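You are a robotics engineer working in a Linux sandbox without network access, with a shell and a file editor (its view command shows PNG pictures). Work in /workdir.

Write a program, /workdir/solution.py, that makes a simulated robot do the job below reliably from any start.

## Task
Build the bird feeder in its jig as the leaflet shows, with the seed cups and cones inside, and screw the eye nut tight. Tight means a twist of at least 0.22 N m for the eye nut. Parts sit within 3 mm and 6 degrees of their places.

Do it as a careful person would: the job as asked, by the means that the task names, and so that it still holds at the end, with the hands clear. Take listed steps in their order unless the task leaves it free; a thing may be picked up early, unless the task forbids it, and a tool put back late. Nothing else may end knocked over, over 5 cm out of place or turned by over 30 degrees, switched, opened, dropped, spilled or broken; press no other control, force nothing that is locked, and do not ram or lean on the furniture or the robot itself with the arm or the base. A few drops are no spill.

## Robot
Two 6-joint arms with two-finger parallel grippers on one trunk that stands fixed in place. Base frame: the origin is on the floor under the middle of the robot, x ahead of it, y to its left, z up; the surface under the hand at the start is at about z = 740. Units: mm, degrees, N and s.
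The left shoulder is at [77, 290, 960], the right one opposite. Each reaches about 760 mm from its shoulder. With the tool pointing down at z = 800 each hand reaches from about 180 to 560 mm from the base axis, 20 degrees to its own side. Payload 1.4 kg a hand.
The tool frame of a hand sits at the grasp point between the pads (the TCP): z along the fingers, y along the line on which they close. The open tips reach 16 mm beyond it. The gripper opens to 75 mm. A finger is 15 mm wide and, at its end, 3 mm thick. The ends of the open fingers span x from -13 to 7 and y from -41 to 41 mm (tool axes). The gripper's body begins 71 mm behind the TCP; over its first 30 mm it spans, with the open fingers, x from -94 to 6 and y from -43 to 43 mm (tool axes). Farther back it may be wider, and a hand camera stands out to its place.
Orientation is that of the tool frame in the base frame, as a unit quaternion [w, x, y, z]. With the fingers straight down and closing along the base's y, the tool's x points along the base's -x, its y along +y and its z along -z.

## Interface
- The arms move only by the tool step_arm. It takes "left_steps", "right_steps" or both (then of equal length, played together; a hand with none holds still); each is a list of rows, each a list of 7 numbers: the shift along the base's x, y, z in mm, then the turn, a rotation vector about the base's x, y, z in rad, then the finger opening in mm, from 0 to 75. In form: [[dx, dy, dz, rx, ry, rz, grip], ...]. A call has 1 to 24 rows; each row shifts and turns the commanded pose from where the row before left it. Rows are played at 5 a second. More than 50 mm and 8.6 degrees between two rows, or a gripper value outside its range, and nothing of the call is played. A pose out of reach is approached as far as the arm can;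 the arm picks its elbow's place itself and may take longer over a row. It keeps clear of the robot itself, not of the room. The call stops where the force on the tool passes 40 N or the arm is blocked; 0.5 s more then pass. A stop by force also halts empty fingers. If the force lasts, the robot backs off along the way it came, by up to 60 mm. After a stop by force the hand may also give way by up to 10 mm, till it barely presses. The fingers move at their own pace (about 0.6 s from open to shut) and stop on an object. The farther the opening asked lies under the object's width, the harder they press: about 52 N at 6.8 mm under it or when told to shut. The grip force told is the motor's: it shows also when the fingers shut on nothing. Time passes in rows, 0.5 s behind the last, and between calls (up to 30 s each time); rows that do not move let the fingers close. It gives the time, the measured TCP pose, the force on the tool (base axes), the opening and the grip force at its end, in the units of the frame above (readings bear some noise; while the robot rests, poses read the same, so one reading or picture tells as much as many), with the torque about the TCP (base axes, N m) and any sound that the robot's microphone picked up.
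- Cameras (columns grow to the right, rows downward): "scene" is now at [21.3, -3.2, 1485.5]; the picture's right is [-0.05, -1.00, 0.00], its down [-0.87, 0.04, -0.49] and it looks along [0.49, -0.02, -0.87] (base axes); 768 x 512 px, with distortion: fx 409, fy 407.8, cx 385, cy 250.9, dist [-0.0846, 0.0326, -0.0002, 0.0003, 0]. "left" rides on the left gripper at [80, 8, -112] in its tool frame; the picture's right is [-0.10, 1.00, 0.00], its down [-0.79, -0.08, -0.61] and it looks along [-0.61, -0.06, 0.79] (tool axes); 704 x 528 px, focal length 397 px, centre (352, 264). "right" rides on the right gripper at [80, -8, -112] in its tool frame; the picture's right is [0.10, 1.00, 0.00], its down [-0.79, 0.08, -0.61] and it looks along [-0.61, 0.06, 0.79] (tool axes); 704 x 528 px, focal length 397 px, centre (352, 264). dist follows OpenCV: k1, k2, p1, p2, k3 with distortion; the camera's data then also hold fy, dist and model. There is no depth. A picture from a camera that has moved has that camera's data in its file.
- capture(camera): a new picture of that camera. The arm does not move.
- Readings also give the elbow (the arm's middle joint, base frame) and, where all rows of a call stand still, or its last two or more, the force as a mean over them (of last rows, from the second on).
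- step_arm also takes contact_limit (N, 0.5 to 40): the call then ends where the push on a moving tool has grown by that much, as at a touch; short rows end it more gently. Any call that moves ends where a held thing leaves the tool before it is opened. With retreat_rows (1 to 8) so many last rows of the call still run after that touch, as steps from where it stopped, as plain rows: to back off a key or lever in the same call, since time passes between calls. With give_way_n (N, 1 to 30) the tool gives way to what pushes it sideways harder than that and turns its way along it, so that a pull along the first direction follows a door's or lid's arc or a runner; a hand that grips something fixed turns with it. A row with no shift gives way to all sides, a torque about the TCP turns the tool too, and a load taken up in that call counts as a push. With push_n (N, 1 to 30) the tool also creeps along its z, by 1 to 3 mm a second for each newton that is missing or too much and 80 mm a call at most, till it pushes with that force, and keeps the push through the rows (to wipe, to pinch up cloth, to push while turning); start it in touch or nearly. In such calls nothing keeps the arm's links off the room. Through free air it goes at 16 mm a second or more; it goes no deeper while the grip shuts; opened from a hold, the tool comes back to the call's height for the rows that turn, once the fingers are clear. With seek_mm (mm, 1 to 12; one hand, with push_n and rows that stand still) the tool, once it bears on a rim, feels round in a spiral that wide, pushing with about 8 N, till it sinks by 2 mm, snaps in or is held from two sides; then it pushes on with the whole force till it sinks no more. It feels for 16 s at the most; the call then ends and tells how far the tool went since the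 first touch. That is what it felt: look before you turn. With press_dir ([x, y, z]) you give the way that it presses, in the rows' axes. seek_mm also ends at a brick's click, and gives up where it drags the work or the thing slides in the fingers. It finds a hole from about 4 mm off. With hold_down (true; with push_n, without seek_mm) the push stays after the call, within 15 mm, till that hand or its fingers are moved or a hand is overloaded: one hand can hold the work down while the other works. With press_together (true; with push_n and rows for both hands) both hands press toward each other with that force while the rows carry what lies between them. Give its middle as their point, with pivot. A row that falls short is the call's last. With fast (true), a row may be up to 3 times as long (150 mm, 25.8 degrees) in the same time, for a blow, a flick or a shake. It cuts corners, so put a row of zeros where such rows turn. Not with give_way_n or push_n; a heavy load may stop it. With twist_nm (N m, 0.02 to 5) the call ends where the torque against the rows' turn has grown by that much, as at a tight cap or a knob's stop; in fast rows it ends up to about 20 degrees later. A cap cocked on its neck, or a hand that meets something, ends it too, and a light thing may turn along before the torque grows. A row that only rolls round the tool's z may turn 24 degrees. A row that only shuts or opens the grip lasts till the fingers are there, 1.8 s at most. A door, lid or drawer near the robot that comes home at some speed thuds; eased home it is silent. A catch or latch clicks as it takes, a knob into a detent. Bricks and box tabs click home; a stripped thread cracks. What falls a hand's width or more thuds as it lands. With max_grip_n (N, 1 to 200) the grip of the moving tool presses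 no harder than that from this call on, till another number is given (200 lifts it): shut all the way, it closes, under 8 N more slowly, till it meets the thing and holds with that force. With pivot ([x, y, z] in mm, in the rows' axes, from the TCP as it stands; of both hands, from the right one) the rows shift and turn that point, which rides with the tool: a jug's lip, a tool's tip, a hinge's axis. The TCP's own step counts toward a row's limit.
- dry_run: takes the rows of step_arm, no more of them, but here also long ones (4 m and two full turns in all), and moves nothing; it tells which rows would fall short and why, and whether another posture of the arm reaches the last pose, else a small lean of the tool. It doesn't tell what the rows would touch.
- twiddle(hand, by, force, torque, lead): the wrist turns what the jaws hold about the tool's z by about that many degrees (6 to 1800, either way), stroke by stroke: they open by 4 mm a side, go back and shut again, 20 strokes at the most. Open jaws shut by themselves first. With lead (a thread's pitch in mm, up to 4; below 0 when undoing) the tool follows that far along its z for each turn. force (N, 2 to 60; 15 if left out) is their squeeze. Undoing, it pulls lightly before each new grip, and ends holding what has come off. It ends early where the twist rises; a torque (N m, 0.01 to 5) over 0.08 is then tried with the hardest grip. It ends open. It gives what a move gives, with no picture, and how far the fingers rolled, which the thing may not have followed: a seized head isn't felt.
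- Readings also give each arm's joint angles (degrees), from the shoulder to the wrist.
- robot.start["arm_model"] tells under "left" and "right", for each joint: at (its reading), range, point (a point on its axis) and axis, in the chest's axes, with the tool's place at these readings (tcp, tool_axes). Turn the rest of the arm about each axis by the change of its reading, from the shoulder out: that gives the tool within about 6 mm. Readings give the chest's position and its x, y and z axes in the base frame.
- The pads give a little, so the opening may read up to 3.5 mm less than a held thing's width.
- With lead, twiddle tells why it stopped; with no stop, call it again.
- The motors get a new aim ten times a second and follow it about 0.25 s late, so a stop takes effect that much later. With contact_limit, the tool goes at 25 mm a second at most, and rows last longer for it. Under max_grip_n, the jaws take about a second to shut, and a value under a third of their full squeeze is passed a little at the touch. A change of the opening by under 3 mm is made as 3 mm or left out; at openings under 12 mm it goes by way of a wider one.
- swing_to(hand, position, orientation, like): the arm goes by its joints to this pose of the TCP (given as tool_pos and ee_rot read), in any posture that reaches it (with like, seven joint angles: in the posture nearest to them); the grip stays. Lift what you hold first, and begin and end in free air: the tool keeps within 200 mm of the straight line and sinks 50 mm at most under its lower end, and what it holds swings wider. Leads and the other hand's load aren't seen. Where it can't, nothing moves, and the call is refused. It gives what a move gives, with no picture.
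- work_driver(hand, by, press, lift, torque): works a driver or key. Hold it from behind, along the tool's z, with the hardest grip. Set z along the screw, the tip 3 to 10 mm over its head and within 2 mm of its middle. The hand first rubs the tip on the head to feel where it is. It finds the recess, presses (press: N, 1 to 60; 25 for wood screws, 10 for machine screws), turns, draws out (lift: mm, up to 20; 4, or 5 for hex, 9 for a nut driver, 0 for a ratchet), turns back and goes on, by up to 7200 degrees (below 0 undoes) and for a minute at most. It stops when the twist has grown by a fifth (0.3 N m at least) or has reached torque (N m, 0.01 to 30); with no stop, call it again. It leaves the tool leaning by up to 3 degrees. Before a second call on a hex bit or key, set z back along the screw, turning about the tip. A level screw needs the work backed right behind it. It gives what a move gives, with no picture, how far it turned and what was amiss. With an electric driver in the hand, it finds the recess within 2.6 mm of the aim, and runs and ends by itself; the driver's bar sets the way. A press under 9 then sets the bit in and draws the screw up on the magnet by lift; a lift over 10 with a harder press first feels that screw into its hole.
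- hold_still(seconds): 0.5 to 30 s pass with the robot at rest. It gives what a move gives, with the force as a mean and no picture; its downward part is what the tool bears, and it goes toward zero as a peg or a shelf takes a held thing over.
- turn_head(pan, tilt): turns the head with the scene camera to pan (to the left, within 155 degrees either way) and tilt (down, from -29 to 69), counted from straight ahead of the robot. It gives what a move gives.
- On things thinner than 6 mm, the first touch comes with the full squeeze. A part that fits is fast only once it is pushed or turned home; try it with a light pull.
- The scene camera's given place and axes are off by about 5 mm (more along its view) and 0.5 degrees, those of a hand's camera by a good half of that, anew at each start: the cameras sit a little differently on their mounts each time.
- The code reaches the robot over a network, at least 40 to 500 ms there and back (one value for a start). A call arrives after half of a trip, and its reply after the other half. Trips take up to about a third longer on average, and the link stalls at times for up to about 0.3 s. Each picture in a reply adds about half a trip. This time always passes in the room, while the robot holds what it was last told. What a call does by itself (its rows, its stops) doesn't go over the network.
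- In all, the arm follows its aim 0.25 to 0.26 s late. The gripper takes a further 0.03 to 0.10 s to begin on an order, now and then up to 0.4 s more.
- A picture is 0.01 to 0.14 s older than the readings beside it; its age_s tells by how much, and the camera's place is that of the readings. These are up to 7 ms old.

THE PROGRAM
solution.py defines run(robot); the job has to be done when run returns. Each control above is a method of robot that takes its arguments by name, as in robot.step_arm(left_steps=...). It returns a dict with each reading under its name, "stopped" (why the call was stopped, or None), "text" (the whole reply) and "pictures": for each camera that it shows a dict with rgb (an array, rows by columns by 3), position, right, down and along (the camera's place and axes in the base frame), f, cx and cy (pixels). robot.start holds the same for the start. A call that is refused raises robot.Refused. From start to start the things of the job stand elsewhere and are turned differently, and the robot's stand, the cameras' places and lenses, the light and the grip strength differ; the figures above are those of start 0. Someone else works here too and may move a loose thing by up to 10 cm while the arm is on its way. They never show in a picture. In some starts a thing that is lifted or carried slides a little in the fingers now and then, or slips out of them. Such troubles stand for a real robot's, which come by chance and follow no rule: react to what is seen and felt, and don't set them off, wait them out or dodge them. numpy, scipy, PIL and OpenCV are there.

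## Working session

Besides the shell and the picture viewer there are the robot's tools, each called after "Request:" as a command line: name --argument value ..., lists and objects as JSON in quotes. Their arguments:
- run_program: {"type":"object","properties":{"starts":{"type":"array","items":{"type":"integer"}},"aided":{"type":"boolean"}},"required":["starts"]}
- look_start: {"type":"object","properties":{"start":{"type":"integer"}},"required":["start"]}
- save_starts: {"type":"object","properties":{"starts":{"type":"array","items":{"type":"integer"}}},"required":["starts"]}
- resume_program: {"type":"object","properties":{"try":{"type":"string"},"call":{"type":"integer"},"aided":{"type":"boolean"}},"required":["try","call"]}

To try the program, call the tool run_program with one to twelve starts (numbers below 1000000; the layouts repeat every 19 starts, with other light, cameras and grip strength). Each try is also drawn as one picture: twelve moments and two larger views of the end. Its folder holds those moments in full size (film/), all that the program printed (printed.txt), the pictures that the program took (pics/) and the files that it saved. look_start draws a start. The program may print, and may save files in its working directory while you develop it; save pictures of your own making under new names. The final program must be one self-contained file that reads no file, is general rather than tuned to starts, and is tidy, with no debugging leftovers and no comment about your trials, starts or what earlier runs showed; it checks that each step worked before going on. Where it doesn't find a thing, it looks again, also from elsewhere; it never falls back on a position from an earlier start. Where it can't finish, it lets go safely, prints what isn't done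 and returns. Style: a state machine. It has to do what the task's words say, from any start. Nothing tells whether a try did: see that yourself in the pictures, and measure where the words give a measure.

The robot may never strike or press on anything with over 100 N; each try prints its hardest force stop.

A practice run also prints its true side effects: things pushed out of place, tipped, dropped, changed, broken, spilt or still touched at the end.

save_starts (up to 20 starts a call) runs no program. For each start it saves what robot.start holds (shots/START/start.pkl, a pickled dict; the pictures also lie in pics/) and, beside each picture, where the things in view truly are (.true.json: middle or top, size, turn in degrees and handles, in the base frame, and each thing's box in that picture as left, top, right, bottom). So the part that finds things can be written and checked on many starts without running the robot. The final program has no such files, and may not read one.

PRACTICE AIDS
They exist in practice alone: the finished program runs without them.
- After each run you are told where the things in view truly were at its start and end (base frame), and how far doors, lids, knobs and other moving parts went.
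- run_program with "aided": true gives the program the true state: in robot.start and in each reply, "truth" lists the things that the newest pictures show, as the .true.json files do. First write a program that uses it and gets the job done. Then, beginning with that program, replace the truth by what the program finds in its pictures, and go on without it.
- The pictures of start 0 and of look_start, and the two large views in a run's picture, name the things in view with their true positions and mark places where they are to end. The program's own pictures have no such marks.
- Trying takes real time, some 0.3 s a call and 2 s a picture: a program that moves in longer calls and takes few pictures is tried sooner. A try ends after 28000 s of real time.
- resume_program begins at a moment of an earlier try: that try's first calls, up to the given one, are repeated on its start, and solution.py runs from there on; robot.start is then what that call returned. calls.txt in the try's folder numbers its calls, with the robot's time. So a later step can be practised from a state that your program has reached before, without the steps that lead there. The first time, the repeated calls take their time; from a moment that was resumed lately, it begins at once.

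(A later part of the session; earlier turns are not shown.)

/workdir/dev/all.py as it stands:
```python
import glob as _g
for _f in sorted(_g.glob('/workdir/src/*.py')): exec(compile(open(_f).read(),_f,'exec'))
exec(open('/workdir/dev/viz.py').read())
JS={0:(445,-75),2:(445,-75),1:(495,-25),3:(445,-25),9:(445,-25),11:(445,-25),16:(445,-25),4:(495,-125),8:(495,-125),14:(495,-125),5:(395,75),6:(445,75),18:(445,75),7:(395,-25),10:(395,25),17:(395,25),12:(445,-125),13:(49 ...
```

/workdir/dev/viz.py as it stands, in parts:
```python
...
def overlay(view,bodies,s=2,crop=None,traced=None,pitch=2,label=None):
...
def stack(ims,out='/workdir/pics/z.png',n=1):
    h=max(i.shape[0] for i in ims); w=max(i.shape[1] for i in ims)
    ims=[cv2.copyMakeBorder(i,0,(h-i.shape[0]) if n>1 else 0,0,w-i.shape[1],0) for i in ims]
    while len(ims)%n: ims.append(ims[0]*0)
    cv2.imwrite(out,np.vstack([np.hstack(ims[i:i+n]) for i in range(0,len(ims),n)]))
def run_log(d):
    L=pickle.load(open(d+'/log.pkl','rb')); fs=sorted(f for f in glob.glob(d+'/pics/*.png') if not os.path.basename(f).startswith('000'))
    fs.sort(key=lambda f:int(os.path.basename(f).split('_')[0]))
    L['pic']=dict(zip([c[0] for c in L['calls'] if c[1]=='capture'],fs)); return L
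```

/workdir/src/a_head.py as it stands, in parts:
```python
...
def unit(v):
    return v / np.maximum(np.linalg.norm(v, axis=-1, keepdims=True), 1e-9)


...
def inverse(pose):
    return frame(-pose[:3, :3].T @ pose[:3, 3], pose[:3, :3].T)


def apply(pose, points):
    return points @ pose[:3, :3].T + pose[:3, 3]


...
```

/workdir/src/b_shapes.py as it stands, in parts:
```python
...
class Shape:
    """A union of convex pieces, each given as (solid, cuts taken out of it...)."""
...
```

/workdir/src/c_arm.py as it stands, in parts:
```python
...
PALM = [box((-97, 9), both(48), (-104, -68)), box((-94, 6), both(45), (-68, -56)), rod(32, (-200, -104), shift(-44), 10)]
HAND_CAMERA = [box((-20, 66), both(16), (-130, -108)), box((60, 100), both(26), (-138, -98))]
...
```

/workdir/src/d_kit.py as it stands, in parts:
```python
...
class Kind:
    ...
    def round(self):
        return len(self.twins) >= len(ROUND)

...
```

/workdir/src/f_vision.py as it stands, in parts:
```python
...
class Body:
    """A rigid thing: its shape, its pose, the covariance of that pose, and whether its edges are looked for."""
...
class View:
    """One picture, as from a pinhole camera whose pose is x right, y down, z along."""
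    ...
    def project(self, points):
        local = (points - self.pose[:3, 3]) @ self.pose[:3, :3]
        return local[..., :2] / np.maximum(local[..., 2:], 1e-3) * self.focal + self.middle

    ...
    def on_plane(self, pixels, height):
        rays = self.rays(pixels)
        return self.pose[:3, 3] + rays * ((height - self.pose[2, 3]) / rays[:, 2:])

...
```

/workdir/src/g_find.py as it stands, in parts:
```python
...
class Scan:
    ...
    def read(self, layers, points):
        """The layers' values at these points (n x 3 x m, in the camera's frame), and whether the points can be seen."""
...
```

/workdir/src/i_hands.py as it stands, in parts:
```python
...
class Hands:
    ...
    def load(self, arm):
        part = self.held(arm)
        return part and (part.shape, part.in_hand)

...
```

Request:
run_program --starts '[20]'

```text
start 20: the program ran to its end; ended at 133 s after 97 calls; force stops 0; side effects: none; picture: runs/020_start20/film.png
truly, at the start (base frame, mm): feeder gable middle [535.0, -175.0, 811.0], turned 0.0 degrees; feeder gable middle [535.0, -225.0, 811.0], turned 0.0 degrees; side rail middle [535.0, -280.0, 771.0], turned 0.0 degrees; side rail middle [535.0, -330.0, 771.0], turned 0.0 degrees; ridge beam middle [535.0, -383.0, 770.0], turned 0.0 degrees; roof slat middle [535.0, 117.0, 759.0], turned 0.0 degrees; roof slat middle [535.0, 177.0, 759.0], turned 0.0 degrees; roof slat middle [535.0, 237.0, 759.0], turned 0.0 degrees; roof slat middle [535.0, 297.0, 759.0], turned 0.0 degrees; ridge board middle [476.0, 427.0, 752.0], turned -146.0 degrees; perch middle [367.0, 117.0, 761.0], turned -90.0 degrees; perch middle [367.0, 159.0, 761.0], turned -90.0 degrees; perch middle [367.0, 201.0,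 761.0], turned -90.0 degrees; perch middle [367.0, 243.0, 761.0], turned -90.0 degrees; seed cup middle [372.0, -22.0, 768.0], turned -47.0 degrees; seeded cone middle [341.0, 52.0, 775.0], turned 55.0 degrees
truly, at the end (base frame, mm): feeder gable middle [535.0, -175.0, 811.0], turned 0.0 degrees; feeder gable middle [535.0, -225.0, 811.0], turned 0.0 degrees; side rail middle [535.0, -280.0, 771.0], turned 0.0 degrees; side rail middle [535.0, -330.0, 771.0], turned 0.0 degrees; ridge beam middle [535.0, -383.0, 770.0], turned 0.0 degrees; roof slat middle [535.0, 117.0, 759.0], turned 0.0 degrees; roof slat middle [535.0, 177.0, 759.0], turned 0.0 degrees; roof slat middle [535.0, 237.0, 759.0], turned 0.0 degrees; roof slat middle [535.0, 297.0, 759.0], turned 0.0 degrees; ridge board middle [476.0, 427.0, 752.0], turned -146.0 degrees; perch middle [367.0, 117.0, 761.0], turned -90.0 degrees; perch middle [367.0, 159.0, 761.0], turned -90.0 degrees; perch middle [367.0, 201.0, 761.0], turned -90.0 degrees; perch middle [367.0, 243.0, 761.0], turned -90.0 degrees; seed cup middle [372.0, -22.0, 768.0], turned -47.0 degrees; seeded cone middle [341.0, 52.0, 775.0], turned 55.0 degrees
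ead [284.1 -65.2 786.8] err [ 0.3  0.2  0.6 -0.1  0.2 -0.2] [ 1.2  1.4 -0.9]
   0 [276.8 -59.4 787.1] read [278.1 -65.5 787.2] err [ 0.3  0.   1.1 -0.   0.2 -0.3] [ 1.9  1.  -1.2]
   0 [270.7 -59.2 787.6] read [272.1 -65.4 787.7] err [ 0.2  0.2  1.6 -0.   0.2 -0.3] [ 1.5  0.9 -1.8]
   0 [264.9 -59.9 786.9] read [266.3 -66.2 787. ] err [ 0.3 -0.5  0.9  0.   0.1 -0.2] [ 1.3  1.2 -1. ]
   0 [258.6 -60.  786.9] read [260.1 -66.4 787. ] err [ 0.1 -0.6  0.9  0.   0.1 -0.3] [ 1.6  0.7 -0.2]
   0 [252.8 -60.1 786.6] read [254.4 -66.6 786.8] err [ 0.3 -0.7  0.6 -0.1  0.2 -0.3] [2.1 0.4 0.3]
   0 [247.2 -59.1 787. ] read [248.8 -65.8 787.1] err [ 0.6  0.3  1.   0.1 -0.  -0.2] [ 0.9  0.3 -0.6]
   0 [241.2 -60.  786.8] read [242.9 -66.7 787. ] err [ 0.7 -0.5  0.8 -0.   0.1 -0.3] [ 2.   0.9 -0.9]
      look r#74 d1.5/0.1
   end [241.9 -61.1 785.9] [-0. -0. -1.]
      look r#78 d0.9/0.2
      look r#80 d0.5/0.1
   20 [319.8 -58.2 792.5] read [322.5 -65.1 789.7] err [ 1.2  1.3  2.5  0.2 -0.  -0.3] [ 1.2  0.9 -1.1]
   20 [312.9 -58.  792.6] read [315.6 -65.  789.9] err [ 0.4  1.4  2.6  0.1  0.1 -0.2] [ 1.8  1.8 -0.8]
   20 [306.8 -58.6 792.3] read [309.5 -65.6 789.7] err [ 0.3  0.8  2.3  0.1  0.2 -0.3] [0.8 1.6 0.1]
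   20 [300.7 -58.6 792.6] read [303.3 -65.6 790.1] err [ 0.1  0.8  2.6  0.1  0.2 -0.3] [ 2.3  1.1 -0.8]
   20 [294.4 -58.6 792.7] read [297.  -65.7 790.2] err [-0.2  0.8  2.7  0.1  0.2 -0.2] [ 0.9  1.5 -0.7]
   20 [289.2 -59.  792.4] read [291.8 -66.1 790. ] err [ 0.7  0.4  2.4  0.1  0.1 -0.4] [ 0.8  0.4 -0.3]
   20 [282.5 -58.9 791.6] read [285.1 -66.1 789.2] err [-0.   0.5  1.6  0.1  0.1 -0.4] [ 0.9  1.6 -0.8]
   20 [277.6 -59.1 791.9] read [280.2 -66.4 789.6] err [ 1.   0.3  1.9  0.3  0.1 -0.4] [ 1.7  1.3 -1.6]
   20 [271.2 -58.4 792.3] read [273.9 -65.7 790. ] err [ 0.7  1.   2.3  0.3  0.2 -0.4] [ 1.   1.1 -1.6]
   20 [265.4 -58.3 792.2] read [268.1 -65.7 790. ] err [ 0.9  1.1  2.2  0.3  0.2 -0.4] [ 1.1  1.  -1. ]
   20 [258.9 -58.9 792.3] read [261.7 -66.4 790.1] err [ 0.4  0.5  2.3  0.2  0.2 -0.3] [ 1.4  1.5 -0.4]
   20 [252.7 -58.5 791.7] read [255.5 -66.1 789.6] err [ 0.2  0.9  1.7  0.2  0.2 -0.3] [ 0.4  1.4 -1.2]
   20 [246.7 -58.3 791.5] read [249.6 -66.  789.4] err [ 0.2  1.1  1.5  0.3  0.2 -0.4] [ 1.   0.8 -0.8]
   20 [241.  -58.6 791.8] read [243.9 -66.3 789.7] err [ 0.4  0.9  1.8  0.3  0.2 -0.3] [ 1.5  1.5 -1.7]
      look r#95 d0.6/0.1
   end [241.  -58.8 791.3] [ 0.3  0.  -0.9]
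wall 90 {'step_arm': 63, 'capture': 19, 'dry_run': 5} cpu 4 MB 199
```

```bash
cd /workdir && cut -c1-330 runs/020_start20/printed.txt | head -45; ls runs/020_start20/pics | grep scene
```

```text
[490.48 -15.58 778.  ]
      look r#18 d17.8/2.5
      look r#20 d2.2/0.3
-50 -10 every row is in reach
-50 0 every row is in reach
-50 10 every row is in reach
-50 20 right hand would fall short: row 6, 7, 8, 9, 10, 11, 12, 13, 14, 15, 16, 17, 18, 19, 20, 21, 22, 23, 24 (row 6: the arm would meet the robot's body; short by 5.0 mm and 0.0 degrees; no clear posture reaches the last pose from here; it does with the tool turned by [0.0, 15.0, 0.0] degrees about the base axes)
-50 30 right hand would fall short: row 3, 4, 5, 6, 7, 8, 9, 10, 11, 12, 13, 14, 15, 16, 17, 18, 19, 20, 21, 22, 23, 24 (row 3: the arm would meet the robot's body; short by 7.0 mm and 0.0 degrees; no clear posture reaches the last pose from here; it does with the tool turned by [0.0, 30.0, 0.0] degrees about the base axes)
-50 40 right hand would fall short: row 1, 2, 3, 4, 5, 6, 7, 8, 9, 10, 11, 12, 13, 14, 15, 16, 17, 18, 19, 20, 21, 22, 23, 24 (row 1: the arm would meet the robot's body; short by 6.0 mm and 1.0 degrees; no clear posture reaches the last pose from here)
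-50 50 right hand would fall short: row 1, 2, 3, 4, 5, 6, 7, 8, 9, 10, 11, 12, 13, 14, 15, 16, 17, 18, 19, 20, 21, 22, 23, 24 (row 1: the arm would meet the robot's body; short by 12.0 mm and 2.0 degrees; no clear posture reaches the last pose from here)
-220 -10 every row is in reach
-220 0 every row is in reach
-220 10 right hand would fall short: row 20, 21, 22, 23, 24 (row 20: the arm would meet the robot's body; short by 9.0 mm and 0.0 degrees; no clear posture reaches the last pose from here; it does with the tool turned by [-10.0, 11.0, -2.0] degrees about the base axes)
-220 20 right hand would fall short: row 6, 7, 8, 9, 10, 11, 12, 13, 14, 15, 16, 17, 18, 19, 20, 21, 22, 23, 24 (row 6: the arm would meet the robot's body; short by 5.0 mm and 0.0 degrees; no clear posture reaches the last pose from here; it does with the tool turned by [-20.0, 21.0, -7.0] degrees about the base axes)
-220 30 right hand would fall short: row 3, 4, 5, 6, 7, 8, 9, 10, 11, 12, 13, 14, 15, 16, 17, 18, 19, 20, 21, 22, 23, 24 (row 3: the arm would meet the robot's body; short by 7.0 mm and 0.0 degrees; no clear posture reaches the last pose from here; it does with the tool turned by [0.0, 30.0, 0.0] degrees about the base axes)
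-220 40 right hand would fall short: row 1, 2, 3, 4, 5, 6, 7, 8, 9, 10, 11, 12, 13, 14, 15, 16, 17, 18, 19, 20, 21, 22, 23, 24 (row 1: the arm would meet the robot's body; short by 6.0 mm and 1.0 degrees; no clear posture reaches the last pose from here)
-220 50 right hand would fall short: row 1, 2, 3, 4, 5, 6, 7, 8, 9, 10, 11, 12, 13, 14, 15, 16, 17, 18, 19, 20, 21, 22, 23, 24 (row 1: the arm would meet the robot's body; short by 12.0 mm and 2.0 degrees; no clear posture reaches the last pose from here)
      look r#36 d2.9/0.4
      look r#38 d1.0/0.1
   10 [317.  -60.5 791.2] read [317.8 -65.8 789.8] err [-1.5 -1.1 -0.8  0.   0.3 -0.2] [1.2 1.2 0. ]
   10 [312.2 -58.9 792.2] read [313.1 -64.5 790.7] err [-0.3  0.5  0.2  0.1 -0.1 -0.3] [ 1.3  1.1 -1. ]
   10 [305.8 -58.7 791.6] read [306.8 -64.6 790.1] err [-0.7  0.7 -0.4  0.1  0.1 -0.3] [ 1.6  0.6 -0.5]
   10 [299.7 -59.4 791.2] read [300.8 -65.5 789.7] err [-0.8 -0.  -0.8  0.   0.1 -0.3] [ 1.1  2.3 -0.4]
   10 [293.3 -60.  791. ] read [294.5 -66.3 789.5] err [-1.2 -0.6 -1.   0.   0.1 -0.3] [ 2.1  0.5 -1.1]
   10 [288.3 -59.6 792. ] read [289.6 -66.  790.5] err [-0.2 -0.2  0.   0.1 -0.  -0.3] [ 1.8  0.5 -0.3]
   10 [281.6 -60.  791.7] read [283.  -66.6 790.2] err [-0.9 -0.6 -0.3  0.1  0.1 -0.3] [ 1.3  0.5 -1.2]
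   10 [275.9 -60.2 791.5] read [277.4 -66.9 790. ] err [-0.6 -0.8 -0.5  0.1 -0.  -0.3] [ 1.1  1.5 -1.1]
   10 [269.2 -60.2 791.8] read [270.8 -67.1 790.3] err [-1.3 -0.8 -0.2  0.1  0.  -0.3] [ 1.3  0.9 -1. ]
   10 [264.5 -61.1 791.7] read [266.2 -68.1 790.3] err [ 0.  -1.7 -0.3 -0.2  0.  -0.2] [ 0.8  0.2 -0.7]
   10 [258.7 -60.3 791.4] read [260.5 -67.4 790. ] err [ 0.2 -0.9 -0.6 -0.1  0.  -0.1] [ 1.4  1.2 -0.7]
   10 [252.7 -60.2 792.1] read [254.5 -67.4 790.7] err [ 0.1 -0.8  0.1 -0.   0.   0.1] [ 0.9  1.2 -0.4]
   10 [246.8 -59.3 792. ] read [248.7 -66.6 790.7] err [ 0.3  0.2  0.  -0.   0.2 -0.1] [ 1.5  1.4 -1.4]
   10 [240.2 -59.8 791.5] read [242.2 -67.3 790.2] err [-0.3 -0.4 -0.5 -0.1  0.2  0.1] [ 1.2  1.4 -1.1]
      look r#53 d0.6/0.1
   end [240.1 -60.1 791.1] [ 0.2 -0.  -1. ]
      look r#57 d2.1/0.3
      look r#59 d1.4/0.1
   0 [318.6 -59.5 786.1] read [319.4 -64.5 786.6] err [ 0.1 -0.1  0.1 -0.1  0.3 -0.2] [ 1.7  1.7 -1.6]
   0 [312.7 -59.7 786.9] read [313.6 -64.9 787.2] err [ 0.2 -0.3  0.9 -0.1 -0.   0.1] [ 1.5  1.8 -1.3]
   0 [305.5 -59.4 786.9] read [306.5 -64.8 787.2] err [-1.   0.   0.9  0.3  0.2 -0.1] [ 1.5  0.9 -1.6]
   0 [301.3 -59.4 786.9] read [302.4 -65.  787.1] err [ 0.8 -0.   0.9 -0.   0.1 -0.2] [ 1.4  1.4 -0.3]
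   0 [295.2 -59.5 787.7] read [296.3 -65.2 787.9] err [ 0.7 -0.1  1.7 -0.1  0.1 -0.3] [ 2.1  1.  -0.6]
   0 [289.2 -58.8 787.2] read [290.4 -64.7 787.4] err [ 0.7  0.6  1.2 -0.1  0.1 -0.3] [ 2.6  1.4 -1.1]
   0 [282.8 -59.2 786.6] read [284.1 -65.2 786.8] err [ 0.3  0.2  0.6 -0.1  0.2 -0.2] [ 1.2  1.4 -0.9]
   0 [276.8 -59.4 787.1] read [278.1 -65.5 787.2] err [ 0.3  0.   1.1 -0.   0.2 -0.3] [ 1.9  1.  -1.2]
000_scene.json
000_scene.png
004_scene.json
004_scene.png
062_scene.json
062_scene.png
089_scene.json
089_scene.png
115_scene.json
115_scene.png
```

View /workdir/runs/020_start20/film.png

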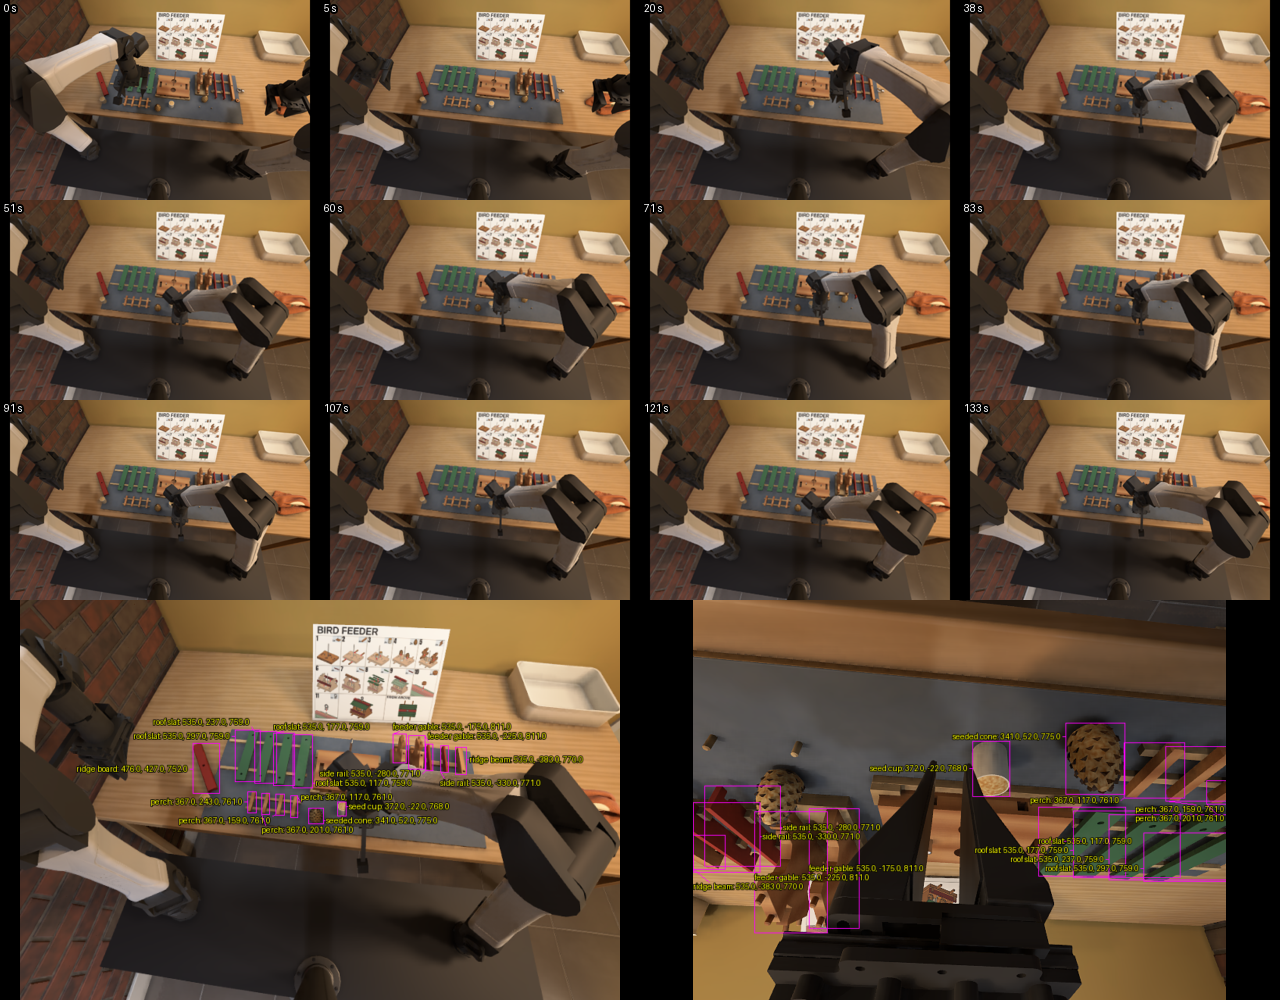

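```bash
cd /workdir && python3 - <<'E'
exec(open('/workdir/dev/all.py').read())
L=run_log('runs/020_start20')
ims=[]
for n in (53,74,95,96):
    f=L['pic'][n]; c=load(f); print(n,f,np.round(c['position']),np.round(c['along'],2)); im=cv2.imread(f).astype(float); ims.append(((im/255)**.6*255).astype(np.uint8))
stack(ims,n=2)
E
```

```text
53 runs/020_start20/pics/061_right.png [148. -73. 890.] [ 0.71  0.04 -0.7 ]
74 runs/020_start20/pics/088_right.png [168. -72. 902.] [ 0.58  0.04 -0.82]
95 runs/020_start20/pics/114_right.png [134. -72. 872.] [ 0.82  0.04 -0.57]
96 runs/020_start20/pics/115_scene.png [  20.    8. 1484.] [ 0.47  0.05 -0.88]
```

View /workdir/pics/z.png

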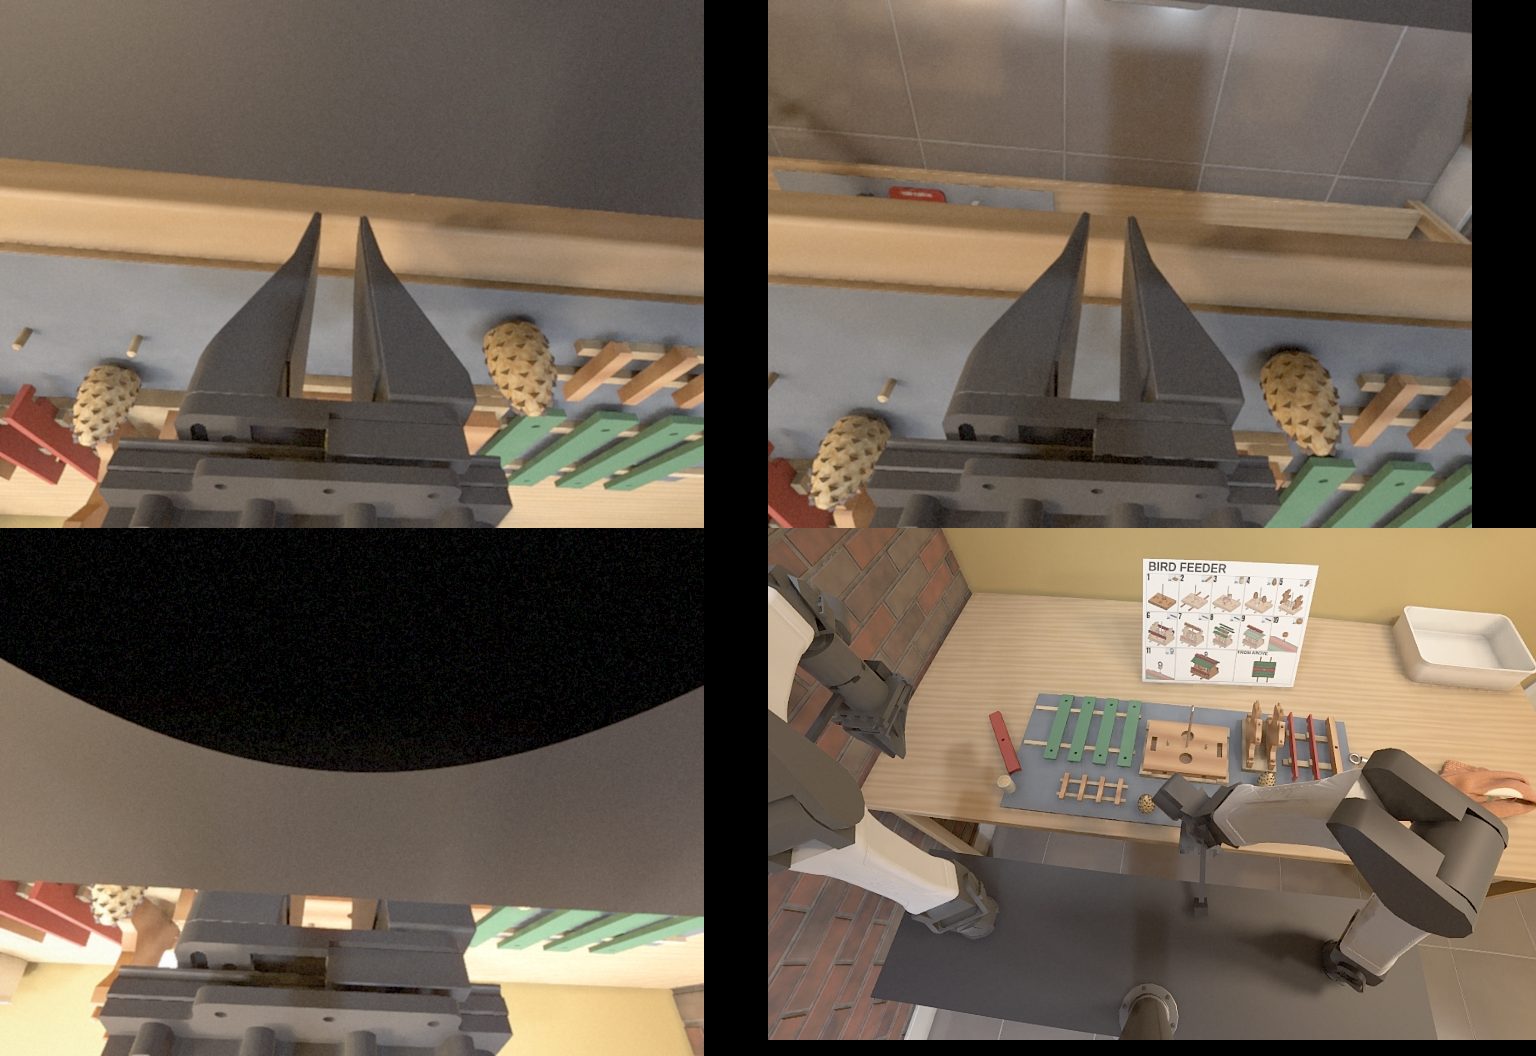

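```bash
cd /workdir && python3 - <<'E'
exec(open('/workdir/dev/all.py').read())
L=run_log('runs/020_start20')
v=View(load(L['pic'][96]))
im=cv2.undistort
print(v.on_plane(np.array([[165.,322],[105,470],[660,385],[667,490],[380,485]]),860))
# views that show the other hand's camera
L=run_log('runs/019_start50'); out=[]
for lk in L['looks']:
    if len(lk['views'])<2: continue
    for n,cam,pose in lk['views']:
        o='left' if cam=='right' else 'right'; T=lk['arms'][o][1]; c=apply(T,np.array([60,0,-115.]))
        loc=apply(inverse(pose),c)
        if loc[2]>50 and (abs(loc[:2])<loc[2]*np.array([.7,.5])).all(): out.append((loc[2],n,cam,pose,T,abs(unit(c-pose[:3,3])@T[:3,:3])))
print(len(out))
ims=[]
for ax in (1,0,2):
  for d,n,cam,pose,T,s in sorted(out,key=lambda o:o[0]/200-3*o[5][ax])[:1]:
    v=View(load(L['pic'][n])); v.pose=pose; p=v.project(apply(T,np.array([30,0,-115.]))).astype(int); print(n,d,s)
    x0,y0=max(p[0]-150,0),max(p[1]-120,0)
    ims.append(overlay(v,[Body(Shape(*PALM,*HAND_CAMERA),T)],2,(x0,y0,min(x0+300,704),min(y0+240,528))))
stack(ims,n=3)
E
```

```text
[[ 162.66  419.78  860.  ]
 [ -64.81  417.01  860.  ]
 [ 155.12 -431.78  860.  ]
 [   6.56 -406.71  860.  ]
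 [ -35.9     8.56  860.  ]]
52
151 228.10247333466816 [0.14 0.98 0.14]
233 190.13503146470117 [0.75 0.47 0.46]
242 188.62065774361008 [0.67 0.43 0.6 ]
```

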